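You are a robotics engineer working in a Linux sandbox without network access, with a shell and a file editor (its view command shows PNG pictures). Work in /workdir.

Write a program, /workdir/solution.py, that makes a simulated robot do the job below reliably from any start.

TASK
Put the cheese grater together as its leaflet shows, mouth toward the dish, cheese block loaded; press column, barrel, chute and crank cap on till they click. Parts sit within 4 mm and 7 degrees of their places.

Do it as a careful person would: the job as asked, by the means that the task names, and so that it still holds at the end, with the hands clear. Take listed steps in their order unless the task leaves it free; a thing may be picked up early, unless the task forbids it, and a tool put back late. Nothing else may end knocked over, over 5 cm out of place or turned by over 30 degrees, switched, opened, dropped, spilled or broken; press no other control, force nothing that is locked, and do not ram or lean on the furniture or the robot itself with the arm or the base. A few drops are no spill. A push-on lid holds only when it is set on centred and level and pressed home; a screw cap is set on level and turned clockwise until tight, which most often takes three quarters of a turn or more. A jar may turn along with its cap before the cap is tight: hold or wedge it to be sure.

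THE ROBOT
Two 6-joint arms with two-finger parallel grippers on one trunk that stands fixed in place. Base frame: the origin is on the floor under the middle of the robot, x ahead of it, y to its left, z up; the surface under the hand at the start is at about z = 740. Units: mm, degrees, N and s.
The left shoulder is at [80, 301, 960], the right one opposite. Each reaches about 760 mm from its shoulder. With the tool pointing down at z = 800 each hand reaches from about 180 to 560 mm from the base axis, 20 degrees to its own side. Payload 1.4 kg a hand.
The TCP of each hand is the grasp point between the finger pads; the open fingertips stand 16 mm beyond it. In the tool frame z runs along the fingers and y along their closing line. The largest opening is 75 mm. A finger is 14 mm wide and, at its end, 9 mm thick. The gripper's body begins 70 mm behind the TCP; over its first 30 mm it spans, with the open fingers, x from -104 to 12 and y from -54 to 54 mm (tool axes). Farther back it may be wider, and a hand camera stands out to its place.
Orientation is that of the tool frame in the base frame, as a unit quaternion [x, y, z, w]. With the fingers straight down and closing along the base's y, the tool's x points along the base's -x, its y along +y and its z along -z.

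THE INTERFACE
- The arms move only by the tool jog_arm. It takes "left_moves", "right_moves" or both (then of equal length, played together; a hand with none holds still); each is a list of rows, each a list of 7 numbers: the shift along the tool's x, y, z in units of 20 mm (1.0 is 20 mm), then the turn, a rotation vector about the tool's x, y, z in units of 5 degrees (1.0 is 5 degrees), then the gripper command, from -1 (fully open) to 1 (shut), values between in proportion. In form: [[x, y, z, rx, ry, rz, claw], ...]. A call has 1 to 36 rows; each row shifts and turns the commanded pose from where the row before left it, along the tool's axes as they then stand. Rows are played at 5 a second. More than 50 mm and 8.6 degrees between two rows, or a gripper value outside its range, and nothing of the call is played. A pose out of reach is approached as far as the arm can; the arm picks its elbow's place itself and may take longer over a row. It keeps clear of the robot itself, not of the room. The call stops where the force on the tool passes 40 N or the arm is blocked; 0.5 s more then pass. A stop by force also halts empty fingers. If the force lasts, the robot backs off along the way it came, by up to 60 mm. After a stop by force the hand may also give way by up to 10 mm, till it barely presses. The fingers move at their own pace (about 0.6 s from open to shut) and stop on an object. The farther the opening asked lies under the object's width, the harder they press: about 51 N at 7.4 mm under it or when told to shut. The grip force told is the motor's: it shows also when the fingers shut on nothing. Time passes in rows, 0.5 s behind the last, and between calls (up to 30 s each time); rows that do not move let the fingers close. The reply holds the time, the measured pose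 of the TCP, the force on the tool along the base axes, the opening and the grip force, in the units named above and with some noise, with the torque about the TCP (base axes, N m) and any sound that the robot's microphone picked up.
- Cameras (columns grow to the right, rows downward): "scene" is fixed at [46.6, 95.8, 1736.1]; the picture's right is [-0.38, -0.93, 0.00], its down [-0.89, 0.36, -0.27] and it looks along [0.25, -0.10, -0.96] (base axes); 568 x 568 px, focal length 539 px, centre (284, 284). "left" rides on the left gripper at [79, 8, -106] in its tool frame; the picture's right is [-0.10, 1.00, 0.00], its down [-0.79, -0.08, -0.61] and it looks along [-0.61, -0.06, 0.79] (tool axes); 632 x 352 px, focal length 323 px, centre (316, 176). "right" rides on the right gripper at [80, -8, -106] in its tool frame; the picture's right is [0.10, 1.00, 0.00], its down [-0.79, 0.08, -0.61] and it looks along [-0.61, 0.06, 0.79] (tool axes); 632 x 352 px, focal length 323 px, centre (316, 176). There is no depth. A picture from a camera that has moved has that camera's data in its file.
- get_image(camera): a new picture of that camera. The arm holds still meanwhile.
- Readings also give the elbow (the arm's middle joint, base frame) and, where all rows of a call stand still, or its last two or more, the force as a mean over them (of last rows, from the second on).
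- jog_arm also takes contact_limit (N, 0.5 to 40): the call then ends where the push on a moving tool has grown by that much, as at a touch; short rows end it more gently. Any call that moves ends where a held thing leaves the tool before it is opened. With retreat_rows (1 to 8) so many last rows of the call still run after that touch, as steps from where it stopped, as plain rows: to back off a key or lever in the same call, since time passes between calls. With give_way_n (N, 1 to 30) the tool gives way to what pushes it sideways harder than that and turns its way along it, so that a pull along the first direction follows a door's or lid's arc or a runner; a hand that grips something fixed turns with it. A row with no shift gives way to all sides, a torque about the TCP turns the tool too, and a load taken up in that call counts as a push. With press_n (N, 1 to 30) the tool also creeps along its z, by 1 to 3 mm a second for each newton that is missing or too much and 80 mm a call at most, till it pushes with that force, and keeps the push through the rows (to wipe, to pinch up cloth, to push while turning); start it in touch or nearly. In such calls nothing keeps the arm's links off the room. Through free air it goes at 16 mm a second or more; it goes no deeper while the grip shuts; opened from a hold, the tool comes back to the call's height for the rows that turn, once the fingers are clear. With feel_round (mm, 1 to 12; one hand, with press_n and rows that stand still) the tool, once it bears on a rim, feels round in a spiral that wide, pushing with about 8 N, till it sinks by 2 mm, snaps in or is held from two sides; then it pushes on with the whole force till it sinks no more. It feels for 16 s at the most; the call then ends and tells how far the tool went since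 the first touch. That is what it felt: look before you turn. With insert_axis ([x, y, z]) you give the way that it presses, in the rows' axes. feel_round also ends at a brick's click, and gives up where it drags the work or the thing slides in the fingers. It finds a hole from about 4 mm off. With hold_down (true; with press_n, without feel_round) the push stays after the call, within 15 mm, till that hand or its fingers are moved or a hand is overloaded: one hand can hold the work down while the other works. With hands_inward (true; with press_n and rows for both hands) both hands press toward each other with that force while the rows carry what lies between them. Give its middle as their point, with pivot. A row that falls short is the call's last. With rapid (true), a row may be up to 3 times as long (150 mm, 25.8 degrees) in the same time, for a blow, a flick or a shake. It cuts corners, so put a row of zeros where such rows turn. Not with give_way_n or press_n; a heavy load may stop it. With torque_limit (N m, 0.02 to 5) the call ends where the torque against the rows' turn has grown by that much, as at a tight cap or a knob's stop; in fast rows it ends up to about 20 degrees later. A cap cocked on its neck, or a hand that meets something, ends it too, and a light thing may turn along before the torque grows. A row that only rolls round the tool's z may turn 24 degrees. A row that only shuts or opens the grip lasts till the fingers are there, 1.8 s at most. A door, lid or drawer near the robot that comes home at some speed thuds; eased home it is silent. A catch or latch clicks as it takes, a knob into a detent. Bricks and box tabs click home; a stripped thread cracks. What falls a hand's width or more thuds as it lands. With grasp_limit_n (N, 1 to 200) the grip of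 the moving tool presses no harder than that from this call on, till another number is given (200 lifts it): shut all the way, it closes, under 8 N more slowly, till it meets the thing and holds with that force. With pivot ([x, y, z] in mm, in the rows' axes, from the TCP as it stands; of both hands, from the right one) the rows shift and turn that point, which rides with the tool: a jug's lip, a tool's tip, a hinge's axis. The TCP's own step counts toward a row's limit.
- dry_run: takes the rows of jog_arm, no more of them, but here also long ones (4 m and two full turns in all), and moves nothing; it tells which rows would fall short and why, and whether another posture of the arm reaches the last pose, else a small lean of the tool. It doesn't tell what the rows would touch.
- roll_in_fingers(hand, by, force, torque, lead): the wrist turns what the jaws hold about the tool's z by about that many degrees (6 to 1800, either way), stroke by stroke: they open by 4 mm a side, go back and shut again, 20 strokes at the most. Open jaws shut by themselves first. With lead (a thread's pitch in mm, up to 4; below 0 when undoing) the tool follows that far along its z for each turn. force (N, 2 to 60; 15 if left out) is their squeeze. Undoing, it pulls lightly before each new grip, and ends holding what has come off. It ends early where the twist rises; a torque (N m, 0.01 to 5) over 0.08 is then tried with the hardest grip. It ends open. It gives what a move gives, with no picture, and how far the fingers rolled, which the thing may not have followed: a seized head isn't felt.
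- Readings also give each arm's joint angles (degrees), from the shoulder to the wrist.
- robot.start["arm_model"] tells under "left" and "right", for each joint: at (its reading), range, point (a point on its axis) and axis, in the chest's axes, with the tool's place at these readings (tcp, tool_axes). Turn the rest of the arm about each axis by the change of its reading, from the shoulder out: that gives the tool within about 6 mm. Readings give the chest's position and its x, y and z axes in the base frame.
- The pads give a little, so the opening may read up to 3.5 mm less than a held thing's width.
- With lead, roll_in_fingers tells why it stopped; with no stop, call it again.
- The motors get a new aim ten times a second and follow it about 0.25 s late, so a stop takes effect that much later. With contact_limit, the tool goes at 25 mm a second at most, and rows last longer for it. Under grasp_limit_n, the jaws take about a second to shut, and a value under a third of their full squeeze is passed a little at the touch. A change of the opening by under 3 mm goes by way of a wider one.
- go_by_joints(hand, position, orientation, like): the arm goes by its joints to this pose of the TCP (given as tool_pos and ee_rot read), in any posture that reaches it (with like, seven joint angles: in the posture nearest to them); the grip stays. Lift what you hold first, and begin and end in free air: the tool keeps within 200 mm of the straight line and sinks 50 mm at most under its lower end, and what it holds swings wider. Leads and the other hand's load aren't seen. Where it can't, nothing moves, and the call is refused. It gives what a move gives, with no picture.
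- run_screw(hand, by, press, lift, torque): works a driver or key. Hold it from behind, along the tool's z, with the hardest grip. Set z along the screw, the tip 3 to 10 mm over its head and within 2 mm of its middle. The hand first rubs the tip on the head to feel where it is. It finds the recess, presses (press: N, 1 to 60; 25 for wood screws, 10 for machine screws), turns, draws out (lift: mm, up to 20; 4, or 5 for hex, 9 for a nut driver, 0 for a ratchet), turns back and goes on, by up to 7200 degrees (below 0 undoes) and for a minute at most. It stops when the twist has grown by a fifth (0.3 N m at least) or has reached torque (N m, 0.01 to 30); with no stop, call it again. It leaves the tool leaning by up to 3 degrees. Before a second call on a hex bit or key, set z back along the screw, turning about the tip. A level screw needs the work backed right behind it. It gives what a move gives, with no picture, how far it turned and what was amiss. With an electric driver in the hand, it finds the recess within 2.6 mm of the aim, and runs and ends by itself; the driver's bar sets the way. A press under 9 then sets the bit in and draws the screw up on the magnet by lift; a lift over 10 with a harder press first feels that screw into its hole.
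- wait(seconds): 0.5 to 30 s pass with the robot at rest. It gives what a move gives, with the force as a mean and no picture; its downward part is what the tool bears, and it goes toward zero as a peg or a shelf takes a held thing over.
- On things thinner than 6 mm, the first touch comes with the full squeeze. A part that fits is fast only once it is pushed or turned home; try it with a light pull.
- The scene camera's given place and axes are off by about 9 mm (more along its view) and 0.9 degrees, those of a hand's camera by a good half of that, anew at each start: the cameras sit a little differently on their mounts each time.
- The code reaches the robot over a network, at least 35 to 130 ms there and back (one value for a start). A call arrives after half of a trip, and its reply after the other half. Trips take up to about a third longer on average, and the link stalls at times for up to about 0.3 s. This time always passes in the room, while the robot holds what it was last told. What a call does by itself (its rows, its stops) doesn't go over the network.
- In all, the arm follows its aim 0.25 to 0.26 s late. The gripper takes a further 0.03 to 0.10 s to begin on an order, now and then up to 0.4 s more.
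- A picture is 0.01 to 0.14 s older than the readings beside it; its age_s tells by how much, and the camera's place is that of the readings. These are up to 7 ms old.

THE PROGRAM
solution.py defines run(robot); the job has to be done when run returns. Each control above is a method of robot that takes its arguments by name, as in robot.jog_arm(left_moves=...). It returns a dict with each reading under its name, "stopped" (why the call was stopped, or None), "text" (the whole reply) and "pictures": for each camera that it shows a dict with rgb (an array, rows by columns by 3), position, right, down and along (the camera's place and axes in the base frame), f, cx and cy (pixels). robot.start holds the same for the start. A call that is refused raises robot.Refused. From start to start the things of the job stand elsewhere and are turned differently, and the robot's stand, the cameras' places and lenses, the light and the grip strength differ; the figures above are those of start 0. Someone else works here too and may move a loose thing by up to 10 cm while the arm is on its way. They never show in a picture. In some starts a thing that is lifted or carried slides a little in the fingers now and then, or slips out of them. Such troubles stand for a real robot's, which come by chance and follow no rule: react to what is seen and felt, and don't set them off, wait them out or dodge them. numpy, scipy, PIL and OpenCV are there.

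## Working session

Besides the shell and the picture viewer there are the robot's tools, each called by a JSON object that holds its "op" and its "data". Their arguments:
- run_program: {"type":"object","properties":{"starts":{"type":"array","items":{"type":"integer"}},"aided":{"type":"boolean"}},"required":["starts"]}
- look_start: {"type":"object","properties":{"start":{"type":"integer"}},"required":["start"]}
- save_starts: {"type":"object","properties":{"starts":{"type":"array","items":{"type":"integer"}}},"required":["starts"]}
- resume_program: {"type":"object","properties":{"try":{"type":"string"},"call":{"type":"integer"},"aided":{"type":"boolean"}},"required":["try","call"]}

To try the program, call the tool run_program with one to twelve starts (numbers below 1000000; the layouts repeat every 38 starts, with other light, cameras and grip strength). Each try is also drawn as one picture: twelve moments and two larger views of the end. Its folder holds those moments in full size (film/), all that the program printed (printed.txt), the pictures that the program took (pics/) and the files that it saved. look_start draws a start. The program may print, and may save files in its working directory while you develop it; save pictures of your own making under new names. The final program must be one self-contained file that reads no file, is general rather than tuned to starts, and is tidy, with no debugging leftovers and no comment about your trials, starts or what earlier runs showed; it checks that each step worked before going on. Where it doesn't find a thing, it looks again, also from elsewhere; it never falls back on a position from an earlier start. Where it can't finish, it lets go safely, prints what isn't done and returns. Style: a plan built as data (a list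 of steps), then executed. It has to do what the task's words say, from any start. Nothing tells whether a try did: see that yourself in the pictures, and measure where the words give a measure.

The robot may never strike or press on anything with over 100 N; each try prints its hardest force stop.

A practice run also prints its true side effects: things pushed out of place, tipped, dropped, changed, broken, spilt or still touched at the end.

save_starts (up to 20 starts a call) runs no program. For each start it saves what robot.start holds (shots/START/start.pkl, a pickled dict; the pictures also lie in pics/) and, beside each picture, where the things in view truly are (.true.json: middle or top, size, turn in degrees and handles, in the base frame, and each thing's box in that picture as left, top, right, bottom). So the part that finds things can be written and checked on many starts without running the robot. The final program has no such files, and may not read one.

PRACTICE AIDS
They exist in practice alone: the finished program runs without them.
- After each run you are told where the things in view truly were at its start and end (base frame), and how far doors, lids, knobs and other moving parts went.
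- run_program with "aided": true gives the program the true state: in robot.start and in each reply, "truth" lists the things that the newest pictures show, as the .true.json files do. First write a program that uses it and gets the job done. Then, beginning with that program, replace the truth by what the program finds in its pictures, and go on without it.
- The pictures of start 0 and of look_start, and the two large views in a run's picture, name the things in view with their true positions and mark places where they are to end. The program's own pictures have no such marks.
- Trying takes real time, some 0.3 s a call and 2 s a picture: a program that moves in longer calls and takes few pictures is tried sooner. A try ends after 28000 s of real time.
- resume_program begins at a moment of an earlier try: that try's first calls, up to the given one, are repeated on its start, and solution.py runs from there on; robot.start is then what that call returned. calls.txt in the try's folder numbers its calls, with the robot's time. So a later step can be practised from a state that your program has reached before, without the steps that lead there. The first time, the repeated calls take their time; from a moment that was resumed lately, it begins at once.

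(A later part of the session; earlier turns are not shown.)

View /workdir/view/a.png

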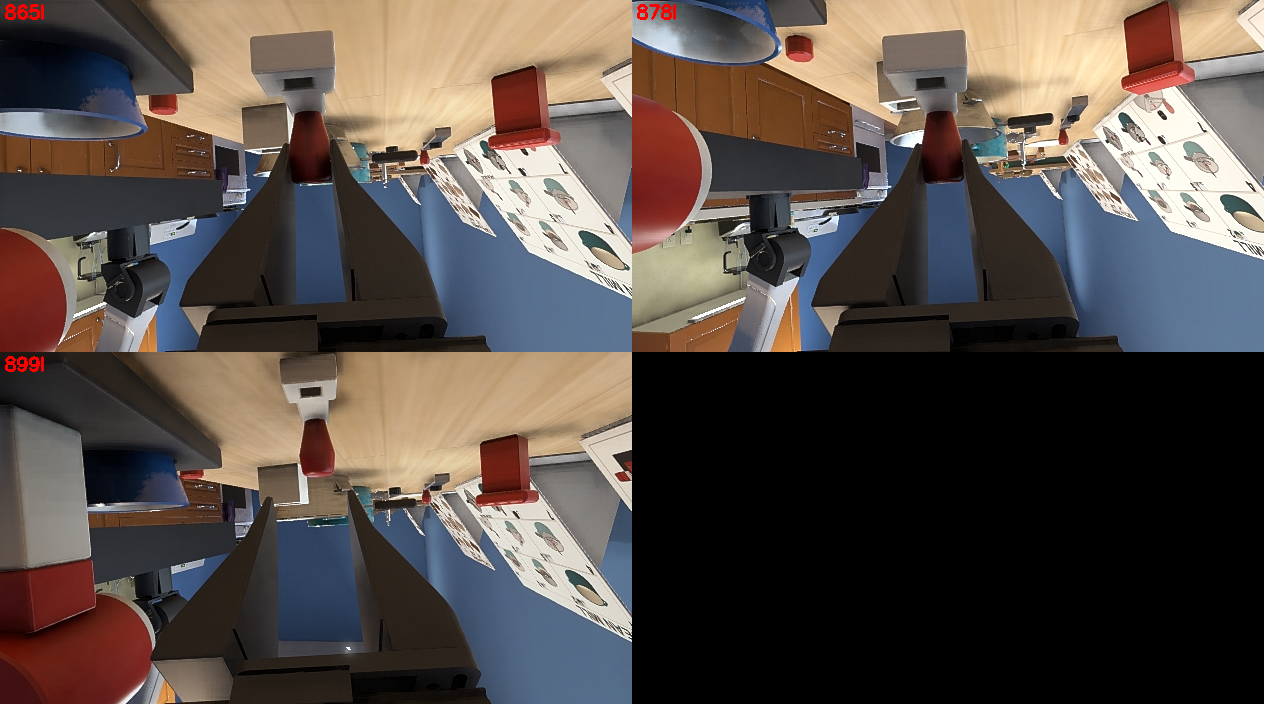

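```bash
cd /workdir && cat src/d_view.py
```

```text
# ---------------------------------------------------------------- pictures

OPPONENT = np.array([[0.33, 0.34, 0.33], [0.7, 0.0, -0.7], [0.6, -1.0, 0.4]], np.float32)


def grown(mask, pixels):
    return cv2.dilate(mask, cv2.getStructuringElement(cv2.MORPH_ELLIPSE, (2 * pixels + 1,) * 2))


class View:
    """One picture, its edge strengths, and what stands between the camera and the scene."""

    def __init__(self, rgb, f, centre):
        self.rgb, self.f, self.centre = np.ascontiguousarray(rgb), f, np.asarray(centre, float)
        self.size = np.array(rgb.shape[1::-1])
        smooth = cv2.GaussianBlur(self.rgb.astype(np.float32), (0, 0), 0.7)
        colour = smooth @ OPPONENT.T
        dx, dy = (cv2.Scharr(colour, cv2.CV_32F, *order) / 32 for order in ((1, 0), (0, 1)))
        light = cv2.GaussianBlur(smooth.max(2), (0, 0), 3) + 40
        self.tensor = np.dstack([(dx * dx).sum(2), (dx * dy).sum(2), (dy * dy).sum(2)]) / light[..., None] ** 2
        self.blocked = np.pad(np.zeros(self.size[::-1] - 2, np.uint8), 1, constant_values=1)
        self.logs = np.log(smooth + 8)
        self.colours, self.screens = self.sort_colours(self.logs), []

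    @staticmethod
    def sort_colours(logs):
        """Each pixel's colour, judged against the table's wood."""
        tints = np.dstack([logs[..., 0] - logs[..., 1], logs[..., 1] - logs[..., 2], logs[..., 1]])
        wood, some = np.array([0.25, 0.30, 4.9]), tints[::4, ::4].reshape(-1, 3)
        for width in (0.13, 0.09):
            alike = some[np.all(np.abs(some - wood) < (width, width, 0.8), 1)]
            if len(alike) > 400:
                wood = np.median(alike, 0)
        red, yellow, light = np.moveaxis(tints - wood, -1, 0)
        warmth = red + yellow
        tests = [red - 0.6 * yellow > 0.27, yellow > 0.22, warmth < -0.64,
                 (light < -0.9) | (light < -0.42) & (warmth < -0.22), warmth < -0.16]
        return np.select(tests, [RED, YELLOW, BLUE, DARK, PALE], WOOD).astype(np.uint8)

    def shrunk(self, times):
        def shrink(image):
            return cv2.resize(image, None, fx=1 / times, fy=1 / times, interpolation=cv2.INTER_AREA)
        small = View(shrink(self.rgb), self.f / times, (self.centre + 0.5) / times - 0.5)
        small.blocked = shrink(self.blocked * 255)
        return small

    def silhouette(self, placed):
        mask = np.zeros_like(self.blocked)
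        for shape, seen_at in placed:
            for corners, _ in shape.solids:
                points = apply(seen_at, corners)
                pixels = np.rint(self.project(points[points[:, 2] > 10])).astype(np.int32)
                if len(pixels) > 2:
                    cv2.fillConvexPoly(mask, cv2.convexHull(pixels), 1)
        return mask

    def share(self, colour, shape, seen_at):
        """The share of one colour inside a shape's outline."""
        inside = self.colours[self.silhouette([(shape, seen_at)]) > self.blocked]
        return np.sum(inside == colour) / max(len(inside), 1)

    @staticmethod
    def at(image, pixels):
        u, v = (np.clip(pixels[..., k] + 0.5, 0, image.shape[1 - k] - 1).astype(np.intp) for k in (0, 1))
        return image[v, u]

    def block_fingers(self, tool_at, gap):
        """Leaves out the hand's own fingers and body."""
        outline = np.vstack([[[12, 26, -70], [9, 23, -60]], FINGER_BACK[::-1], FINGER_TIP[::-1], FINGER_EDGE, [[-95, 0, -70]]])
        plate = np.array([[12, 66, -70], [-104, 66, -70], [-104, -66, -70], [12, -66, -70]])
        for points in (*both_fingers(outline, gap), plate):
            cv2.fillPoly(self.blocked, [np.rint(self.project(apply(tool_at, points))).astype(np.int32)], 1)
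        self.blocked = grown(self.blocked, 4)

    def project(self, points):
        scale = self.f / np.maximum(points[..., 2], 1.0)
        return np.stack([points[..., 0] * scale + self.centre[0], points[..., 1] * scale + self.centre[1]], -1)

    def ray(self, pixels):
        flat = (np.asarray(pixels, float) - self.centre) / self.f
        return np.concatenate([flat, np.ones(flat.shape[:-1] + (1,))], -1)

    def free(self, pixels):
        return self.at(self.blocked, pixels) == 0

    def edginess(self, points, sighting):
        """How many of a sighting's edges lie on edges of the picture, for each set of places of its points."""
        pixels = self.project(points)
        strength = self.strength(pixels, sighting.normals) ** 2
        return (strength / (strength + 0.03 ** 2) * self.free(pixels)) @ np.where(sighting.outline, 1.0, 0.5)

    def strength(self, pixels, normals):
        """How sharply the colour changes along the normals, less the change across them."""
        at = pixels.astype(np.float32)
        g = cv2.remap(self.tensor, at[..., 0], at[..., 1], cv2.INTER_LINEAR)
        nx, ny = normals[..., 0], normals[..., 1]
        along = g[..., 0] * nx * nx + 2 * g[..., 1] * nx * ny + g[..., 2] * ny * ny
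        return np.sqrt(np.maximum(along - 2.5 * (g[..., 0] + g[..., 2] - along), 0))


class Screen:
    """The balls of the other arm, in a camera's frame: they hide what lies behind them."""

    def __init__(self, balls):
        balls = balls[(balls[:, 3] > 0) & (balls[:, 2] > 0.5 * balls[:, 3] + 15)]
        self.centres, self.radii = balls[:, :3], 1.15 * balls[:, 3]
        self.solids = [(c + r * unit(np.cross(c, spokes(10))), None) for c, r in zip(self.centres, self.radii)]

    def hides(self, _eye, points):
        along = unit(points) @ self.centres.T
        return np.any((along < norm(points, axis=1)[:, None]) & (np.sum(self.centres ** 2, 1) - along ** 2 < self.radii ** 2), 1)


class Sighting:
    """The edges of one shape in one picture, each with the picture's edges that lie near it."""

    def __init__(self, view, shape, seen_at, others=(), reach=6, most=400, whole=False):
        self.view = view
        eye = inv(seen_at)[:3, 3]
        points, tangents, outward, facing, outline = shape.edges(eye)
        there = apply(seen_at, points)
        pixels = view.project(there)
        along = view.project(there + tangents @ seen_at[:3, :3].T) - pixels
        index = np.flatnonzero(facing & (there[:, 2] > 20) & (norm(along, axis=1) * there[:, 2] > 0.3 * view.f))
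        index = index[~shape.hides(eye, points[index] + outward[index])]
        possible = max(len(index), 1)
        index = index[whole | view.free(pixels[index])]
        for other, other_at in others:
            back = inv(other_at)
            index = index[~other.hides(back[:3, 3], apply(back, there[index] + outward[index] @ seen_at[:3, :3].T))]
        self.share = len(index) / possible
        index = index[::len(index) // most + 1]
        self.points, self.outline = points[index], outline[index]
        self.origins = pixels[index]
        self.normals = unit(along[index]) @ np.array([[0, 1], [-1, 0]])
        self.offsets = self.peaks = np.zeros((len(index), 1))
        if len(index) and reach:
            self.search(reach)

    def search(self, reach):
        steps = np.arange(-reach - 1, reach + 1.01, 0.75)
        pixels = self.origins[:, None] + steps[:, None] * self.normals[:, None]
        s = self.view.strength(pixels, self.normals[:, None])
        low, mid, high = s[:, :-2], s[:, 1:-1], s[:, 2:]
        peak = (mid > low) & (mid >= high) & self.view.free(pixels[:, 1:-1])
        self.offsets = steps[1:-1] + 0.375 * np.clip((high - low) / np.maximum(2 * mid - low - high, 1e-9), -1, 1)
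        self.peaks = peak * mid ** 2 / (mid ** 2 + 0.022 ** 2)

    def misses(self, seen_at):
        there = apply(seen_at, self.points)
        return there, self.offsets - np.sum((self.view.project(there) - self.origins) * self.normals, 1)[:, None]

    def equations(self, seen_at, blur):
        """Per edge point: the rate of its picture place by a step of the shape, its miss, and its weight."""
        there, miss = self.misses(seen_at)
        likely = self.peaks * np.exp(-0.5 * (miss / blur) ** 2)
        total = likely.sum(1)
        weight = np.where(self.outline, 1.0, 0.6) * total / (total + 0.25)
        flat = there[:, :2] / there[:, 2:]
        push = np.c_[self.normals, -np.sum(self.normals * flat, 1)] * self.view.f / there[:, 2:] @ seen_at[:3, :3]
        return np.c_[push, np.radians(np.cross(self.points, push))], (likely * miss).sum(1) / (total + 1e-9), weight

    def support(self, seen_at):
        """The share of the visible edges that the picture bears out."""
        if not len(self.points):
            return 0.0
        hit = (self.peaks * np.exp(-0.5 * (self.misses(seen_at)[1] / 1.1) ** 2)).max(1)
        return np.average(hit, weights=np.where(self.outline, 1.0, 0.4))


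class Match:
    """A shape's pose in a picture, fitted to the edges from a first guess."""

    STAGES = ((6, 2.5), (4, 1.3), (3, 0.8))

    def __init__(self, view, shape, expected, doubt, guess, others):
        self.seen_at, prior = guess, inv(doubt)
        for reach, blur in self.STAGES:
            self.sighting = Sighting(view, shape, self.seen_at, others, reach)
            for _ in range(4):
                rates, miss, weight = self.sighting.equations(self.seen_at, blur)
                weighted = rates.T * weight / (3 * blur ** 2)
                self.information, self.pull = weighted @ rates, weighted @ miss
                off = to_step(inv(expected) @ self.seen_at)
                step = np.linalg.solve(prior + self.information, self.pull - prior @ off)
                self.seen_at = self.seen_at @ from_step(step)
                self.pull = self.pull - self.information @ step
        self.count = len(self.sighting.points)
        self.support = self.sighting.support(self.seen_at)
        self.surprise = off @ prior @ off
        self.merit = self.count * (self.support - 0.3) - self.surprise

    def evidence(self):
        """Information and pull, less what the shape's own small errors leave open."""
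        ray = inv(self.seen_at)[:3, 3]
        errors = block_diag(0.12 ** 2 * np.eye(3) + 0.004 ** 2 * np.outer(ray, ray), 0.15 ** 2 * np.eye(3))
        damping = inv(np.eye(6) + self.information @ errors)
        return damping @ self.information, damping @ self.pull


def guesses(view, shape, expected, doubt, others, count=3):
    """The poses that the edges favour, on a grid along the directions of most doubt, each with its merit."""
    sighting = Sighting(view, shape, expected, others, reach=0, most=90)
    if len(sighting.points) < 10:
        return []
    root = np.linalg.cholesky(doubt)
    _, spreads, axes = np.linalg.svd(sighting.equations(expected, 1.0)[0] @ root / np.sqrt(len(sighting.points)), False)
    spacing = max(1.5, (np.prod(6 * spreads[:4] + 1) / 6000) ** (1 / 3))
    ranges = [np.arange(-(3 * s // spacing), 3 * s // spacing + 1) * spacing / s for s in spreads[:4] + 1e-9]
    sigmas = grid(*ranges)
    sigmas = sigmas[norm(sigmas, axis=1) < 3.5]
    poses = expected @ from_step(sigmas @ axes[:4] @ root.T)
    merits = view.edginess(apply(poses, sighting.points), sighting) - 0.5 * np.sum(sigmas ** 2, 1)
    found = []
    while len(found) < count and merits.max() > -np.inf:
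        best = merits.argmax()
        found.append((merits[best], poses[best]))
        merits[norm((sigmas - sigmas[best]) * spreads[:4], axis=1) < 4] = -np.inf
    return found


def best_match(view, shape, expected, doubt, others):
    found = guesses(view, shape, expected, doubt, others)
    matches = [Match(view, shape, expected, doubt, guess, others) for merit, guess in found if merit >= 0.8 * found[0][0]]
    return max(matches, key=lambda match: match.merit, default=None)


def colours_fit(view, part, seen_at, others, shades=()):
    """The shares of the part's colours and these shades inside its outline, and of its main colour and of wood round it."""
    inside = view.silhouette([(part.shape, seen_at)])
    free = (view.blocked == 0) & (view.silhouette(others) == 0)
    within = view.colours[free & (grown(1 - inside, 2) == 0)]
    around = view.colours[free & (grown(inside, 6) > grown(inside, 2))]
    if min(len(within), len(around)) < 20:
        return 1.0, 0.0, 1.0
    return np.isin(within, part.colours + part.shades + shades).mean(), np.mean(around == part.colours[0]), np.mean(around == WOOD)


def on_level(view, camera, pixels, height):
    """Where the rays through these pixels meet a level plane."""
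    rays = view.ray(pixels) @ camera[:3, :3].T
    return camera[:3, 3] + rays * (height - camera[2, 3]) / np.minimum(rays[:, 2:], -1e-3)


def candidates(view, camera, part, rest, others, allowed):
    """Poses on the table, best first, where the part's mark has its colour and its edges are borne out."""
    *mark, radius = part.mark if rest is HERE else np.multiply(part.mark, (1, 1, 0.6, 0.5))
    mark, seen = apply(rest, mark), inv(camera)
    scale = view.f / max(camera[2, 3] - TABLE, 140)
    times = int(np.clip(np.rint(part.shape.radius * scale / 36), 1, 3))
    small = view.shrunk(times)
    coloured = np.isin(view.colours, part.colours) & (view.silhouette(others) == 0) & (view.blocked == 0)
    pixels = grid(*(np.arange(0, size, 1.5 * times) for size in view.size))
    pixels = pixels[view.at(cv2.blur(coloured.astype(np.float32), (int(3 * radius * scale) + 3,) * 2), pixels) > 0.12]
    spots = on_level(view, camera, pixels, TABLE + mark[2])
    ring = apply(spin(Z, np.arange(0, 360, 30)), X)
    spots = spots[allowed(spots) & (norm(spots - camera[:3, 3], axis=1) < 750)]
    spots = spots[view.at(coloured, view.project(apply(seen, spots[:, None] + radius * ring))).mean(1) > 0.55]
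    around = view.project(apply(seen, spots[:, None] - Z * mark[2] + (part.shape.radius + 6) * ring))
    spots = spots[(view.at(view.colours, around) == WOOD).mean(1) > 0.35]
    found = []
    while len(spots):
        near = norm(spots - spots[0], axis=1) < 50 * times
        group, spots, tries = spots[near], spots[~near], []
        middle = group.mean(0)
        for yaw in np.arange(0, part.period if rest is HERE else 360, 7.5):
            there = pose(middle) @ spin(Z, yaw) @ pose(-mark) @ rest
            sighting = Sighting(small, part.shape, seen @ there, reach=0, most=60, whole=True)
            places = apply(seen @ there, sighting.points) + ((group - middle) @ seen[:3, :3].T)[:, None]
            merits = small.edginess(places, sighting) / (len(sighting.points) + 1)
            tries.append((merits.max(), pose(group[merits.argmax()] - middle) @ there))
        found += sorted(tries, key=lambda entry: -entry[0])[:4]
    return [there for merit, there in sorted(found, key=lambda entry: -entry[0])[:7] if merit > 0.41 - 0.06 * times]
```

```bash
cd /workdir && cat src/m_fitting.py
```

```text
# ---------------------------------------------------------------- putting the parts together

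class Joining:
    """A held part on its way to its seat."""

    def __init__(self, seat, at, hand, base, clicks):
        self.seat, self.at, self.hand, self.part, self.base, self.clicks = seat, at, hand, hand.held, base, clicks
        self.aside, self.twist, self.backing = np.zeros(3), 0.0, None

    def track(self):
        there, tip = self.base.world() @ self.at, np.array(self.seat.tip, float)
        end = pose(self.aside) @ there @ pose(tip) @ spin(Z, self.twist) @ pose(-tip) @ inv(self.part.local)
        return Track(self.hand, end, self.seat.way * there[:3, 2], apply(self.part.local, tip), self.backing)


class Fitter(Handler):
    def __init__(self, robot):
        super().__init__(robot)
        self.seated, self.snapped, self.pops_before = set(), [], {}

    def listen(self, reply):
        pops = self.pops
        super().listen(reply)
        for part in self.snapped * (self.pops > pops):
            if isinstance(part.bearer, Part):
                self.belief.forget(part.slot, spread(1, 1, 1.5, 2.5, 2.5, 1), 1.0)

    def costs_at(self, seat):
        """A seat's costs for the grasps of both hands. An arm should not cross the grater to get at its mouth,
        and for a push on the drum the other hand must be able to hold against it."""
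        def handicap(hand):
            if seat.part == "drum":
                return 9 * (apply(inv(self.parts["barrel"].world()), shoulder(hand.side))[0] > 0)
            return 99 * (seat.base == "drum" and self.backing_scores(self.other(hand), self.space()).max() < 0)

        return np.hstack([seat.costs(self.grasps[seat.part].poses) + handicap(hand) for hand in self.hands])

    def fetch(self, seat):
        """Gets the part into a hand, held so that it can go on its seat. The more stops it has made, the less it likes another."""
        part, base = self.parts[seat.part], self.parts[seat.base]
        stop_cost = STOP_COST
        for stops in range(6):
            if not self.parts_found():
                self.find_parts()
            if seat.part == "drum":
                self.read_square()
            goals = base.world() @ seat.variants() @ shift(z=-seat.way * seat.left)
            away = -seat.way * goals[0, :3, 2] * (seat.depth - seat.left + 25)
            lift = away if part.bearer else LIFT
            wish = part, lift, goals, away, self.costs_at(seat), stop_cost
            move = self.choose(*wish)
            if move.score < 22 and self.make_room(wish, move.score):
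                continue
            if move.score < -30:
                self.rake(part)
                continue
            self.pick(part, move, lift)
            if move.stop is None:
                return move
            self.set_down(move.hand, move.stop)
            stop_cost += min(stops, 1) * 4
        raise Setback(f"the {part.name} could not be taken the right way")

    def hover(self, joining):
        """Holds the part before its seat, after a look at it from farther off, and looks at the two with both cameras."""
        hand, foot = joining.hand, self.parts["foot"]
        grater, planned = [part for part in self.scene.known() if part is foot or isinstance(part.bearer, Part)], foot.world()
        sightings, depth = sum(part.sightings for part in grater), joining.seat.depth
        farther = [short for short in (depth + 70, depth + 50) if self.has_room(hand, joining.track().at(short))]
        for short in farther[:1] + [depth + 25]:
            track = joining.track()
            self.go(hand, track.at(short))
            self.inspect(hand)
        self.look_across(hand, apply(track.at(depth + 10), track.point))
        if max(apart(planned, foot.world())) > 10 or sum(part.sightings for part in grater) == sightings:
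            foot.sightings = 0
            raise Setback("the grater is not where it was")
        if joining.seat.base == "drum":
            joining.backing = self.back_drum([self.other(hand)])
            joining.clicks = self.clicks
        else:
            self.park(self.other(hand))

    def check_joints(self, joining):
        if any(self.may_be_undone(part) for part in self.snapped if part is not joining.part):
            raise Setback("a joint of the grater has popped open")

    def engage(self, joining):
        """Lines the part up with its seat and takes it in as far as a light push does."""
        hand, seat = joining.hand, joining.seat
        for rise, reach in seat.searches:
            self.check_joints(joining)
            joining.aside = rise * Z
            self.creep(hand, joining.track().at(seat.depth + 9), 9)
            self.inspect(hand)
            track = joining.track()
            self.line_up(track, seat.depth + 2, 0.6, 3.6)
            LOG("press", self, joining, "lined")  # dev
            self.slide(track, seat.depth - seat.bite - 1.5, 4, 1.5)
            LOG("press", self, joining, "touched")  # dev
            if self.feel_round(track, seat.depth - seat.bite, reach, 2.5 * (seat.period > 30)):
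                joining.aside = joining.aside - joining.track().aside()
                self.slide(track, seat.left, 4, 3 if seat.left else 2)
                LOG("press", self, joining, "engaged")  # dev
                if track.left() < seat.left + seat.slack or self.clicks > joining.clicks:
                    return track
            LOG("press", self, joining, "missed")  # dev
            self.relax(hand)
        raise Setback(f"the {seat.part} did not go in")

    def lower(self, joining, track):
        """Lets the part come to rest."""
        if not joining.seat.left:
            self.slide(track, -3, 4, 1.5)
        return track

    def all_clicked(self, part):
        return self.clicks - self.pops >= len({*self.snapped, part})

    def press_home(self, joining, track):
        """Presses harder and harder till this part has clicked, and any that had come undone below it."""
        for _ in range(5):
            if not self.all_clicked(joining.part) or track.left() > 2.5:
                self.slide(track, -4, joining.seat.push, 1.2)

    def straighten(self, barrel, track):
        """Brings a leaning barrel upright, half a degree at a time, by the part that is held on it."""
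        leaning, lean, pops = barrel.world(), lean_of(barrel.local), self.pops
        barrel.local = pose(barrel.local[:3, 3]) @ spin(Z, yaw_of(barrel.local))
        self.belief.forget(barrel.slot, spread(0.5, 0.5, 1, lean / 2, lean / 2, 0.5), 1.0)
        step = leaning @ from_step(to_step(inv(leaning) @ barrel.world()) * 0.5 / lean) @ inv(leaning)
        for _ in range(int(2 * lean - 0.3)):
            if self.pops == pops:
                track.end, track.push = step @ track.end, 5
                self.nudge({track.hand: track.turns(track.short())})
                LOG("slide", self, track)  # dev

    def drive(self, joining, track):
        """Presses the part home, and then firmly upright."""
        self.press_home(joining, track)
        pops = self.pops
        if joining.base.name == "barrel" and lean_of(joining.base.local) > 1.2:
            LOG("STRAIGHTEN", self, lean_of(joining.base.local), _tr("barrel"))  # dev
            self.straighten(joining.base, track)
        self.slide(track, -4, 18, 1.2)
        if self.pops > pops:
            self.press_home(joining, track)
        return track

    def stands_straight(self, seat):
        return lean_of(self.parts[seat.base].local) < 2

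    def twist_on(self, joining, track):
        """Tries the crank at other turns till it takes the square, and then turns it to hang down."""
        clear = max(track.short() + 2, 10.5)
        for twist in (7, -7, 14, -14, 22, -22, 32, -32, 42, None):
            if track.left() < 4:
                break
            if twist is None:
                raise Setback("the crank did not take the square")
            self.relax(joining.hand)
            self.check_joints(joining)
            joining.twist = twist
            track = joining.track()
            self.line_up(track, clear, 0.8, 3)
            self.slide(track, 0, 4, 1.5)
            LOG("press", self, joining, f"twist {twist}")  # dev
        self.slide(track, -1.5, 4, 1.5)
        self.relax(joining.hand)
        joining.base.roll(joining.twist)
        down = -joining.base.world()[2, :2]
        joining.twist = np.clip(np.degrees(np.arctan2(down[1], down[0])), -25, 25)
        upright = joining.track()
        if leeway(joining.hand.joints_at(np.array([upright.end, upright.end @ shift(z=-HOVER)]))).min() > 2:
            self.creep(joining.hand, upright.at(track.short()), 3, track.point)
            joining.base.roll(joining.twist)
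        joining.twist = 0
        return joining.track()

    def pinch(self, joining, track):
        """Presses the cap on against the other hand; as long as nothing is heard, eases off and presses anew, a little harder."""
        track.backing = joining.backing or self.back_drum([self.other(joining.hand)])
        heard = self.clicks + self.pops
        for newtons in np.linspace(13, joining.seat.push, 3):
            if self.clicks + self.pops > heard or self.clicks > joining.clicks and self.all_clicked(joining.part):
                break
            self.squeeze(track, newtons)
            self.relax(*self.hands)
        return track

    def has_snapped(self, joining, track):
        """Whether the part has clicked on. After a pop the click may have been that other joint's; then a light pull tries the cap."""
        if self.clicks == joining.clicks or self.all_clicked(joining.part):
            return self.all_clicked(joining.part)
        return not self.pulls_free(track) if track.backing else track.short() < 3.5

    def may_be_undone(self, part):
        """Whether a joint has popped open, and this is the next part to press again: first the uppermost one, then the cap."""
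        caps = [snapped for snapped in self.snapped if snapped.name == "cap"]
        uppermost = [snapped for snapped in self.snapped if snapped not in caps][-1:]
        unpressed = [snapped for snapped in uppermost + caps if self.pops > self.pops_before[snapped]]
        return self.clicks - self.pops < len(self.snapped) and part in unpressed[:1]

    def fitted(self, seat):
        part = self.parts[seat.part]
        if part not in self.seated or not isinstance(part.bearer, Part):
            return False
        return part in self.snapped and not self.may_be_undone(part) if seat.push else part.misses < 2 or self.held_fast(part)

    def held_fast(self, part):
        return self.parts["cap" if part.name in ("drum", "crank") else part.name] in self.snapped

    def still_sits(self, seat):
        if seat.part in ("drum", "crank") and not self.held_fast(self.parts[seat.part]):
            self.confirm(seat)
        return self.fitted(seat)

    def fit(self, seat):
        """Puts a part on its seat; one that is there already is first pressed again, or looked at again.

        After a setback it first makes sure of the parts that could have been knocked off."""
        part, base = self.parts[seat.part], self.parts[seat.base]
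        if self.restlessness and not all(map(self.still_sits, SEATS[:SEATS.index(seat)])):
            return
        if part.bearer is base and (part.sightings < 2 or not seat.push):
            self.confirm(seat)
        if part.bearer is base and seat.push and (part in self.snapped or seat.offset(part.local)[0] < 6):
            return self.press_again(seat)
        if part.bearer is base and seat.part == "drum" and not self.fitted(seat):
            self.push_drum_home()
            return self.confirm(seat)
        if self.fitted(seat) or not self.parts_found():
            return
        if seat.part == "crank":
            self.read_square()
        move = self.fetch(seat)
        joining = Joining(seat, seat.variants()[move.goal], move.hand, base, self.clicks)
        self.hover(joining)
        self.complete(joining, self.engage(joining))

    def press_again(self, seat):
        part = self.parts[seat.part]
        move = self.choose(part, 0 * Z, part.world()[None], 0 * Z, self.costs_at(seat)[0])
        if move.score == -np.inf:
            raise Setback(f"no grasp presses the {part.name} home")
        at = min(seat.variants(), key=lambda at: apart(at, part.local)[1])
        self.seize(part, move)
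        joining = Joining(seat, at, move.hand, self.parts[seat.base], self.clicks)
        move.hand.haven = joining.track().at(seat.depth + 25)
        self.complete(joining, joining.track())

    def complete(self, joining, track):
        """Takes an engaged part home, leaves it there and looks how it sits."""
        seat, part = joining.seat, joining.part
        self.pops_before[part] = self.pops
        try:
            track = getattr(self, seat.finish)(joining, track)
        except Setback:
            if track.left() > 3.5 and self.clicks == joining.clicks and part not in self.snapped:
                raise
        LOG("press", self, joining, "finished")  # dev
        self.relax(*self.hands)
        LOG("press", self, joining, "relaxed")  # dev
        if seat.push and part not in self.snapped:
            if self.has_snapped(joining, track):
                self.snapped.append(part)
            elif seat.part == "cap":
                raise Setback("the cap did not click")
        self.leave(joining, track.short() * (seat.part != "cheese"))
        self.confirm(seat)
        LOG("seated", self, part, joining.at)  # dev

    def leave(self, joining, short):
        """Lets go of a part on its seat and takes the hands away; the drum is first pushed the rest of the way."""
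        seat = joining.seat
        joining.part.put(joining.base, joining.at @ shift(z=-seat.way * short), spread(1, 1, 2, 1.5, 1.5, 3))
        self.release(joining.hand)
        self.withdraw(joining.hand)
        self.withdraw(self.other(joining.hand))
        if seat.part == "drum" and "drum" in self.look(joining.hand):
            self.push_drum_home()
        self.loosen()

    def confirm(self, seat):
        """Looks, if need be from several sides, how the part sits. If it is not seen there it has fallen, unless it is the cheese,
        which the chute may hide, and that is not found elsewhere."""
        part = self.parts[seat.part]
        hand = min(self.hands, key=lambda hand: apart(hand.world(), part.world())[0])
        seen = part.name in self.look(hand)
        for side in spokes(3):
            if seen and seat.holds(part.local):
                break
            self.belief.forget(part.slot, spread(1.5, 1.5, 2, 2, 2, 2) * (1 if seen or seat.push else 4), 1.0)
            self.park(self.other(hand))
            there = part.world()
            seen |= part.name in self.look_at(hand, apply(there, part.shape.middle), 210, side=0.6 * side + Z - seat.way * there[:3, 2])
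        if not seen and (part not in self.snapped or self.may_be_undone(part)):
            felt = part.bearer, part.local
            part.lose(toppled=True)
            self.sweep(part.known, 10)
            if not part.known() and part.name == "cheese":
                part.put(*felt, spread(1, 1, 2, 1.5, 1.5, 3))
            elif part in self.snapped:
                self.snapped.remove(part)
        part.misses = 0
        self.seated.discard(part)
        if part.bearer and (seat.holds(part.local) or self.held_fast(part)):
            self.seated.add(part)

    def loosen(self):
        """Allows for what a push may have done to the parts that are together."""
        for part in self.scene.known():
            if part.name == "foot":
                self.belief.forget(part.slot, spread(0.7, 0.7, 0, 0, 0, 0.4), 1.0)
            elif isinstance(part.bearer, Part):
                self.belief.forget(part.slot, spread(0.5, 0.5, 0.5, 0.5, 0.5, 0.5), 1.0)

    def flange(self):
        return pose(self.parts["drum"].world()[:3, 3], (self.parts["barrel"].world() @ spin(Y, 90))[:3, :3])

    def backing_scores(self, hand, space):
        return self.grasps["flange"].rate(hand, space, self.flange()[None], -20 * self.flange()[:3, 2])[0]

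    def push_drum_home(self):
        self.withdraw(self.back_drum(self.hands).hand)

    def back_drum(self, hands):
        """Sets two fingertips against the drum's flange, pushes it home and keeps a light push on it."""
        drum, grasps, axis = self.parts["drum"], self.grasps["flange"], self.flange()[:3, 2]
        spaces = [self.space(hand=hand) for hand in hands]
        if self.other(hands[0]).held:
            spaces[0].balls = np.vstack([spaces[0].balls, carried(pose(-40 * axis), spaces[0].balls)])
        scores = np.array([self.backing_scores(hand, space) for hand, space in zip(hands, spaces)])
        LOG("backing", self, scores.max(1))  # dev
        if scores.max() == -np.inf:
            raise Setback("no hand gets behind the drum")
        side, k = np.unravel_index(scores.argmax(), scores.shape)
        hand = hands[side]
        self.set_gap(hand, 47)
        self.go(hand, pose(-20 * axis) @ self.flange() @ grasps.poses[k])
        self.look(hand)
        track = Track(hand, self.flange() @ grasps.poses[k], axis, 16 * Z)
        self.line_up(track, 0, 0.9, 7)
        self.slide(track, drum.local[0, 3] + DRUM_HOME - 3.5, 3, 1.3)
        track.end = track.at(track.left())
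        drum.local[0, 3] = -DRUM_HOME
        self.belief.forget(drum.slot, spread(0.5, 0.5, 2, 0.5, 0.5, 0), 1.0)
        return track
```

```bash
cd /workdir && cat > /tmp/doubt.py <<'E'
import re,glob,collections
S=dict(foot=.62,hopper=.55,barrel=.58,drum=.5,dish=.55,pusher=.6,chute=.58,column=.48,cheese=.67,crank=.62,cap=.65)
import numpy as np
out=collections.defaultdict(list)
for f in sorted(glob.glob('runs/03[3-9]_*/log.txt')+glob.glob('runs/040_*/log.txt')):
    for l in open(f):
        if ' LOOK ' not in l: continue
        for n,s,c_,u,c,v in re.findall(r'(\w+)\(s([\d.]+) n(\d+) u(\d+) c([\d.]+) v([\d.]+)\)',l):
            s,c,u=float(s),float(c),int(u)
            if c<=0.6 and u<30 and s<=S[n]+0.15 and s>S[n]+np.interp(c,(0.4,0.6),(0.15,-0.1)):
                out[n].append((f.split('/')[1],l.split()[0],s,c,c_,v,'lost' if f"'{n}'" in l.split('lost')[1].split(']')[0] else ''))
for n,v in out.items():
    print(n,len(v))
    by=collections.defaultdict(list)
    for x in v: by[x[0]].append(x[1:])
    if n!='hopper':
        for r,xs in by.items(): print('   ',r,len(xs),xs[:3])
E
python /tmp/doubt.py | cut -c1-220 | head -70
```

```text
dish 3
    033_start161 1 [('[963', 0.69, 0.42, '137', '0.53', '')]
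    037_start299 1 [('[925', 0.68, 0.47, '286', '0.91', '')]
    039_start313 1 [('[772', 0.67, 0.47, '130', '0.50', '')]
cheese 21
    033_start172 1 [('[146', 0.73, 0.6, '59', '0.50', '')]
    033_start181 2 [('[658', 0.77, 0.54, '117', '1.00', ''), ('[664', 0.76, 0.56, '117', '1.00', 'lost')]
    035_start242 2 [('[823', 0.8, 0.5, '59', '0.65', ''), ('[825', 0.81, 0.51, '59', '0.65', '')]
    035_start259 3 [('[1016', 0.74, 0.56, '73', '0.80', ''), ('[1031', 0.74, 0.49, '78', '0.67', ''), ('[1044', 0.72, 0.56, '71', '0.78', '')]
    037_start277 1 [('[169', 0.74, 0.57, '75', '0.64', '')]
    037_start299 1 [('[550', 0.72, 0.53, '64', '0.55', '')]
    039_start340 1 [('[274', 0.76, 0.57, '98', '0.84', '')]
    040_start318 1 [('[633', 0.78, 0.56, '83', '0.71', '')]
    040_start327 3 [('[1020', 0.81, 0.56, '57', '0.63', ''), ('[1022', 0.81, 0.56, '57', '0.63', ''), ('[1024', 0.73, 0.56, '59', '0.65', '')]
    040_start328 6 [('[44', 0.81, 0.58, '117', '1.00', ''), ('[47', 0.81, 0.59, '117', '1.00', 'lost'), ('[745', 0.77, 0.45, '83', '0.71', '')]
crank 50
    033_start176 1 [('[730', 0.63, 0.52, '112', '0.55', '')]
    033_start180 2 [('[108', 0.75, 0.58, '92', '0.46', ''), ('[501', 0.61, 0.56, '174', '0.91', '')]
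    033_start188 3 [('[73', 0.66, 0.58, '81', '0.40', ''), ('[238', 0.74, 0.59, '126', '0.75', ''), ('[246', 0.77, 0.43, '92', '0.48', '')]
    034_start207 1 [('[394', 0.64, 0.57, '182', '1.00', '')]
    034_start209 1 [('[494', 0.77, 0.53, '151', '0.75', '')]
    035_start241 1 [('[497', 0.77, 0.6, '174', '0.93', '')]
    035_start246 1 [('[266', 0.66, 0.53, '84', '0.41', '')]
    035_start254 2 [('[257', 0.77, 0.56, '200', '1.00', ''), ('[261', 0.73, 0.45, '165', '0.82', 'lost')]
    035_start262 1 [('[438', 0.73, 0.6, '200', '1.00', '')]
    036_start285 1 [('[359', 0.74, 0.58, '175', '1.00', '')]
    036_start291 1 [('[134', 0.74, 0.59, '121', '0.62', '')]
    037_start268 1 [('[489', 0.62, 0.59, '149', '0.74', '')]
    037_start272 1 [('[130', 0.74, 0.54, '192', '0.97', '')]
    037_start276 1 [('[747', 0.75, 0.42, '77', '0.40', '')]
    037_start279 1 [('[639', 0.67, 0.52, '157', '0.81', '')]
    037_start288 1 [('[585', 0.75, 0.52, '77', '0.84', '')]
    037_start299 1 [('[357', 0.72, 0.59, '202', '1.00', '')]
    039_start323 1 [('[334', 0.69, 0.58, '175', '1.00', '')]
    039_start326 1 [('[107', 0.77, 0.59, '111', '0.54', '')]
    039_start329 3 [('[252', 0.7, 0.54, '83', '0.42', ''), ('[408', 0.69, 0.58, '90', '0.43', ''), ('[440', 0.75, 0.54, '201', '1.00', '')]
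    039_start340 3 [('[56', 0.77, 0.48, '121', '0.60', ''), ('[106', 0.75, 0.52, '81', '0.40', ''), ('[112', 0.72, 0.54, '81', '0.40', '')]
    040_start318 1 [('[672', 0.65, 0.51, '108', '0.69', '')]
    040_start322 20 [('[545', 0.68, 0.51, '112', '0.86', ''), ('[547', 0.7, 0.51, '114', '0.87', ''), ('[557', 0.76, 0.51, '113', '0.86', '')]
pusher 7
    034_start196 1 [('[898', 0.69, 0.52, '120', '0.82', '')]
    034_start200 1 [('[625', 0.73, 0.5, '82', '0.42', '')]
    034_start227 1 [('[935', 0.72, 0.44, '120', '0.82', '')]
    035_start242 1 [('[975', 0.58, 0.6, '124', '0.85', '')]
    035_start259 1 [('[1195', 0.69, 0.45, '144', '0.77', '')]
    036_start275 1 [('[1033', 0.74, 0.56, '122', '0.84', '')]
    040_start319 1 [('[770', 0.69, 0.58, '140', '0.80', '')]
cap 4
    034_start197 1 [('[399', 0.57, 0.59, '69', '0.74', '')]
    036_start282 1 [('[724', 0.64, 0.58, '48', '0.62', '')]
    039_start312 1 [('[425', 0.67, 0.56, '38', '0.46', '')]
    039_start334 1 [('[716', 0.71, 0.59, '48', '0.52', '')]
drum 10
    035_start240 1 [('[287', 0.6, 0.5, '228', '0.87', '')]
    037_start272 4 [('[421', 0.64, 0.58, '199', '0.80', ''), ('[423', 0.65, 0.58, '199', '0.80', ''), ('[425', 0.58, 0.49, '198', '0.82', '')]
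    039_start320 1 [('[479', 0.64, 0.54, '170', '0.65', '')]
    040_start315 1 [('[356', 0.63, 0.59, '201', '0.78', '')]
    040_start316 3 [('[279', 0.61, 0.47, '191', '0.79', ''), ('[281', 0.61, 0.47, '193', '0.79', ''), ('[285', 0.62, 0.47, '192', '0.79', '')]
barrel 4
    035_start242 1 [('[653', 0.68, 0.58, '145', '0.57', '')]
    035_start246 1 [('[395', 0.7, 0.53, '140', '0.58', '')]
    037_start269 1 [('[1102', 0.72, 0.59, '187', '0.45', '')]
    037_start279 1 [('[924', 0.65, 0.53, '143', '0.52', '')]
hopper 2
```

```bash
cd /workdir && grep -n 'SETBACK' runs/040_start316/log.txt | cut -c1-260; n=$(grep -n 'SETBACK' runs/040_start316/log.txt | head -1 | cut -d: -f1); sed -n "$((n-14)),$((n+14))p" runs/040_start316/log.txt | cut -c1-240; grep -n -i 'force' runs/040_start316/printed.txt | head
```

```text
611:[371 488s] SETBACK jog < follow < look_at < sweep < find_parts < fetch :: n row 8 (left hand): the force on the tool passed its limit at 59 N (the readings are from after the stop); the commanded pose is now the measured one
[359 468s]  jog r 1 sum [0. 0. 0. 0. 0. 0.] at [ 285.7 -244.9  964.5] F [-1.  -0.6  1.4] gap 74.7  
[360 468s] LOOK r dish:0.63/130/0 foot:0.71/290/9 barrel:0.80/248/0 column:0.87/135/1 hopper:0.77/202/2 chute:0.78/198/0 pusher:0.80/99/1 cap:0.85/93/1 cheese:0.79/87/0 | miss [] lost ['drum']
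[361 472s]  jog r 8 sum [-148.8    7.9   34.    -0.7  -10.3   -3.1] at [ 427.4 -189.5  941.4] F [-5.  -1.4 -2. ] gap 74.7  
[362 472s]  jog r 1 sum [0. 0. 0. 0. 0. 0.] at [ 427.4 -189.5  941.4] F [-4.7 -1.1 -1. ] gap 74.7  
[363 472s] LOOK r foot:0.85/173/1 column:0.77/93/2 crank:0.73/204/2 chute:0.76/198/0 hopper:0.63/194/5 barrel:0.78/144/1 cheese:0.87/117/0 pusher:0.82/60/0 | miss [] lost ['drum']
[364 476s]  jog r 10 sum [-17.8 177.7  47.2  -7.8  -8.1  11.9] at [407.7  -4.4 922.1] F [-4.3 -3.9 -0.8] gap 74.7  
[365 477s]  jog r 1 sum [0. 0. 0. 0. 0. 0.] at [407.8  -4.3 922.2] F [-3.4 -3.4 -0.9] gap 74.7  
[366 477s] LOOK r barrel:0.80/259/2 chute:0.76/237/0 crank:0.68/201/1 pusher:0.69/189/1 dish:0.75/18/1 cap:0.85/68/2 cheese:0.85/29/0 | miss [] lost ['drum']
[367 480s]  jog r 11 sum [100.1  31.2 -57.7   2.1  21.2 -41.2] at [297.2 -30.7 960.8] F [-0.7 -1.7  0.6] gap 74.7  
[368 481s]  jog r 1 sum [0. 0. 0. 0. 0. 0.] at [297.2 -30.7 960.8] F [-0.5  0.2 -0.2] gap 74.7  
[369 481s] LOOK r barrel:0.73/335/1 dish:0.57/150/1 foot:0.77/336/2 column:0.88/127/1 chute:0.73/237/0 crank:0.66/201/0 pusher:0.68/128/1 cheese:0.82/117/0 cap:0.89/94/0 | miss [] lost ['drum']
[370 485s]  jog r 13 sum [ 154.3 -224.5 -154.8   14.4  -22.7   47.7] at [ 249.2 -298.9 1075.7] F [1.4 0.7 2.6] gap 74.7  
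[371 488s]  jog l 8 sum [ 85.5  18.8 132.6  -2.9   7.9 -24.1] at [215.  312.8 942.1] F [ 2.6 -0.1  5.2] gap 63.7  stopped in row 8 (left hand): the force on the tool passed its limit at 59 N (the readings are from after the stop); the comma
[371 488s]    text: stops so far: 1, the hardest at 59 N | stopped in row 8 (left hand): the force on the tool passed its limit at 59 N (the readings are from after the stop); the commanded pose is now the measured one
[371 488s] SETBACK jog < follow < look_at < sweep < find_parts < fetch :: n row 8 (left hand): the force on the tool passed its limit at 59 N (the readings are from after the stop); the commanded pose is now the measured one
[371 488s] STEP find the parts clicks 2-0/2
[372 491s]  jog l 12 sum [-140.3 -199.1   79.   -25.1   -4.6  -28.9] at [466.1 245.3 882. ] F [-0.6  1.9 -0.1] gap 63.7  
[372 491s]    text: stops so far: 1, the hardest at 59 N
[373 492s]  jog l 1 sum [0. 0. 0. 0. 0. 0.] at [466.2 245.4 881.9] F [-0.7  0.9  0.3] gap 63.7  
[373 492s]    text: stops so far: 1, the hardest at 59 N
[374 492s] LOOK l crank:0.82/202/1 | miss [] lost ['drum']
[375 495s]  jog l 12 sum [-28.6  58.2   0.4  28.5  13.2 -38. ] at [416.3 297.8 884.2] F [ 3.1  0.3 -0.7] gap 63.7  
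[375 495s]    text: stops so far: 1, the hardest at 59 N
[376 496s]  jog l 1 sum [0. 0. 0. 0. 0. 0.] at [416.4 297.8 884.2] F [ 3.2 -0.3  0.1] gap 63.7  
[376 496s]    text: stops so far: 1, the hardest at 59 N
[377 496s] LOOK l crank:0.82/46/1 | miss [] lost ['drum']
[378 498s]  jog l 6 sum [  2.4 -19.4  -2.1   1.4   1.  -15.5] at [430.2 294.3 893.3] F [ 0.3  0.1 -0.2] gap 63.7  
[378 498s]    text: stops so far: 1, the hardest at 59 N
[379 499s]  jog l 1 sum [0. 0. 0. 0. 0. 0.] at [430.4 294.7 893.6] F [-0.3  0.  -1.9] gap 63.7  
1:setback: a move was stopped: stopped in row 8 (left hand): the force on the tool passed its limit at 59 N (the readings are from after the stop); the commanded pose is now the measured one
```

```bash
cd /workdir && ls runs/040_start316 | head -20; ls runs/040_start316/film; grep -n '^371 \|^ *371 ' runs/040_start316/calls.txt | cut -c1-900; cat src/j_cell.py
```

```text
calls.txt
ck_0000.bin
ck_0047.bin
ck_0097.bin
ck_0176.bin
ck_0244.bin
ck_0371.bin
ck_0449.bin
ck_0652.bin
ck_0819.bin
ck_1033.bin
ck_1071.bin
ck_1075.bin
ck_1117.bin
ck_1121.bin
ck_1153.bin
ck_1160.bin
ck_1203.bin
ck_1245.bin
ck_1313.bin
00_0s.png
01_51s.png
02_106s.png
03_169s.png
04_274s.png
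05_427s.png
06_694s.png
07_855s.png
08_1055s.png
09_1300s.png
10_1604s.png
11_1938s.png
371:371 487.6 s jog_arm
# ---------------------------------------------------------------- looking and travelling

SURVEY = (("right", 350, -200), ("right", 520, -130), ("right", 560, 50), ("right", 330, 40),
          ("left", 330, 330), ("left", 520, 330), ("left", 600, 200), ("left", 430, 150), ("left", 290, 170))
FRINGE = (("left", 260, 370), ("left", 250, 110), ("right", 250, -30), ("right", 260, -200))
REST = np.array([0.0, -25, 102, 78, 90, 0])


class Cell(Driver):
    """The robot, with what it knows of its surroundings."""

    def __init__(self, robot):
        self.scene, self.room, self.rng = Scene(), Room(), np.random.default_rng(0)
        self.parts, self.belief, self.span = self.scene.parts, self.scene.belief, None
        super().__init__(robot, self.belief)

    def space(self, without=(), hand=None):
        """What is to be kept clear of: the room, the parts that are not in a hand, and the arm beside this one."""
        placed = [(part.shape, part.world()) for part in self.scene.known() if part not in without and part.bearer not in self.hands]
        if self.span is None:
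            placed.append((CLUTTER, HERE))
        return Space(self.room, placed, self.other(hand).balls() if hand else None, [part.shape for part in self.loose()])

    def route(self, hand, goal, margin=18, swing=0):
        """A way for the arm, and for a ball of radius `swing` round the fingertips."""
        space, extra = self.space(hand=hand), hand.load_balls()

        def clearance(q):
            frames = hand.frames_at(q)
            return np.c_[space.clearance(arm_balls(frames, extra)), space.clearance(carried(frames[-1], [(0, 0, 8, swing)]), table=False)]

        return find_route(clearance, hand.q, goal, self.rng, margin)

    def travel(self, hand, goal):
        """Goes through free air to these joint angles; on a long way, if it can, with room for what it holds to swing round in the fingers."""
        if leeway(goal) < -8:
            raise Setback(f"the {hand.name} hand does not reach there")
        far = hand.held and apart(hand.world(), hand.frames_at(goal)[-1])[0] > 60
        swings = [(18, norm(apply(hand.held.local, hand.held.shape.corners) - 8 * Z, axis=1).max() - 10)] if far else []
        for margin, swing in swings + [(18, 0), (11, 0), (5, 0)]:
            if route := self.route(hand, goal, margin, swing):
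                return self.follow(hand, route)
        raise Setback(f"no way was found for the {hand.name} arm")

    def has_room(self, hand, target):
        joints = hand.joints_at(target)
        return leeway(joints) > 3 and self.space(hand=hand).clearance(arm_balls(hand.frames_at(joints), hand.load_balls())) > 10

    def go(self, hand, target):
        self.travel(hand, joints_for(hand.side, hand.reading_at(target)))

    def park(self, hand):
        if np.abs(hand.q - REST).max() > 5:
            self.travel(hand, REST)

    def look(self, hand, seek=()):
        view = self.picture(hand)
        view.block_fingers(inv(hand.camera.local), hand.gap)
        view.screens = [(Screen(carried(inv(hand.camera.world()), self.other(hand).balls())), HERE)]
        matches = self.scene.study(view, hand.camera, seek)
        self.room.study(view, hand.camera.world(), [(part.shape, inv(hand.camera.world()) @ part.world()) for part in self.scene.known()])
        self.view = view
        if "hopper" in matches:
            self.room.mill = self.parts["hopper"].world()[1, 3] - 85
        LOG("look", self, hand, view, matches)  # dev
        return matches

    def find_fingers(self, hand):
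        """Finds how the camera sits on the hand."""
        for gap in (0, 30, OPEN):
            self.set_gap(hand, gap)
            match = best_match(self.picture(hand), finger_shape(hand.gap), *self.belief.doubt(hand.camera, hand), [])
            LOG("fingers", self, hand, match)  # dev
            if match and match.support > 0.45:
                self.belief.learn(hand.camera, hand, match.seen_at, *match.evidence())

    def viewpoint(self, hand, point, distance, whim, side):
        """The joint angles from which the camera best sees a point from this side, in the upper half of its picture."""
        heading = np.degrees(np.arctan2(*(point - shoulder(hand.side))[1::-1]))
        yaw, tilt, lean = grid(np.arange(-90, 91, 15), np.arange(-20, 61, 10), (-25, 0, 25)).T
        eye = apply(hand.camera.local, distance * unit((0, -0.22, 1)))
        tools = pose(point) @ spin(Z, heading) @ spin(X, lean) @ spin(Y, -tilt) @ spin(Z, yaw) @ DOWN @ pose(-eye)
        joints = hand.joints_at(tools)
        space, askew = self.space(hand=hand), np.abs(tilt + 5) + np.abs(lean)
        if side is not None:
            lines = unit((tools @ hand.camera.local)[:, :3, 3] - point)
            sight = np.r_[point, 0] + np.c_[lines, 0 * yaw][:, None] * np.linspace(60, distance, 8)[:, None]
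            askew = 0.2 * askew + 90 * norm(lines - unit(side), axis=1) - 3 * np.minimum(space.clearance(sight), 10)
        costs = askew + 0.3 * np.abs(yaw) + whim * self.rng.normal(size=len(yaw))
        usable = np.flatnonzero(leeway(joints) > 6)
        if len(usable):
            balls = arm_balls(hand.frames_at(joints[usable]), hand.load_balls())
            usable = usable[space.clearance(balls) > 15]
        return joints[usable[costs[usable].argmin()]] if len(usable) else None

    def look_at(self, hand, point, distance, whim=0, seek=(), side=None):
        for farther in (0, 40, 80, 140):
            joints = self.viewpoint(hand, np.array(point, float), distance + farther, whim, side)
            if joints is not None and (route := self.route(hand, joints)):
                self.follow(hand, route)
                return self.look(hand, seek)
        return {}

    def look_across(self, hand, point):
        """Looks at a point near one hand with the other hand's camera, across the first one's line of sight."""
        other = self.other(hand)
        across = unit(np.cross(point - hand.camera.world()[:3, 3], Z))
        across *= np.sign(across @ (shoulder(other.side) - shoulder(hand.side) - 200 * X))
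        self.set_gap(other, OPEN)
        return self.look_at(other, point, 220, side=across + 0.5 * Z)

    def sweep(self, done, whim, seek=()):
        """Looks over the table, hand by hand, till `done` says that it is enough."""
        for name, x, y in SURVEY + FRINGE * (whim > 0):
            if done():
                return
            hand = self.hands[name == "right"]
            self.park(self.other(hand))
            self.look_at(hand, np.r_[(x, y) + whim * self.rng.normal(size=2), TABLE], 370 - whim, whim, seek)

    def find_borders(self):
        """Looks again for the mill, the leaflet and the wall, if they have not been seen."""
        borders = ((1, 350, -250, lambda: self.parts["hopper"].sightings > 1), (1, 660, 20, lambda: self.room.seen(PALE)),
                   (0, 660, 180, lambda: self.room.seen(PALE)), (0, 450, 420, lambda: self.room.seen(BLUE)))
        for index, x, y, seen in borders * 3:
            if not seen():
                self.park(self.hands[1 - index])
                self.look_at(self.hands[index], np.r_[(x, y) + 20 * self.rng.normal(size=2), TABLE], 380, 15)

    def loose(self):
        return [part for part in self.scene.known() if part.bearer is None and part.name not in ("foot", "hopper")]

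    def missing(self):
        return [part for part in self.parts.values()
                if part.name != "hopper" and (part.local is None or part.bearer is None and part.sightings < 2)]

    def parts_found(self):
        return self.span is not None and not self.missing()

    def find_parts(self):
        """Looks till every part has been seen twice: first where it last was, then all over the table."""
        if self.span is None:
            for hand in self.hands:
                self.find_fingers(hand)
            self.sweep(lambda: False, 0)
            self.find_borders()
        for whim in (0, 20, 40):
            for part in self.missing() * 3:
                place = part.world()[:2, 3] if part.known() else part.last_place
                if part in self.missing() and place is not None:
                    hand = self.hands[int(place[1] < 60)]
                    self.park(self.other(hand))
                    self.look_at(hand, np.r_[place, TABLE], 320, 25)
            self.sweep(lambda: not self.missing(), whim + 10)
            for part in self.missing():
                if part.local is None and (whim or part.last_place is not None):
                    part.lose(toppled=True)
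        if self.missing():
            raise Setback("not found: " + ", ".join(part.name for part in self.missing()))
        if self.span is None:
            places = [part.world()[:2, 3] for part in self.loose()]
            self.span = np.min(places, 0), np.max(places, 0)


CLUTTER = Shape()
CLUTTER.prism([(300, 500, 0), (300, 500, 105)], standing(500, 0, 0))
CLUTTER.done()
```

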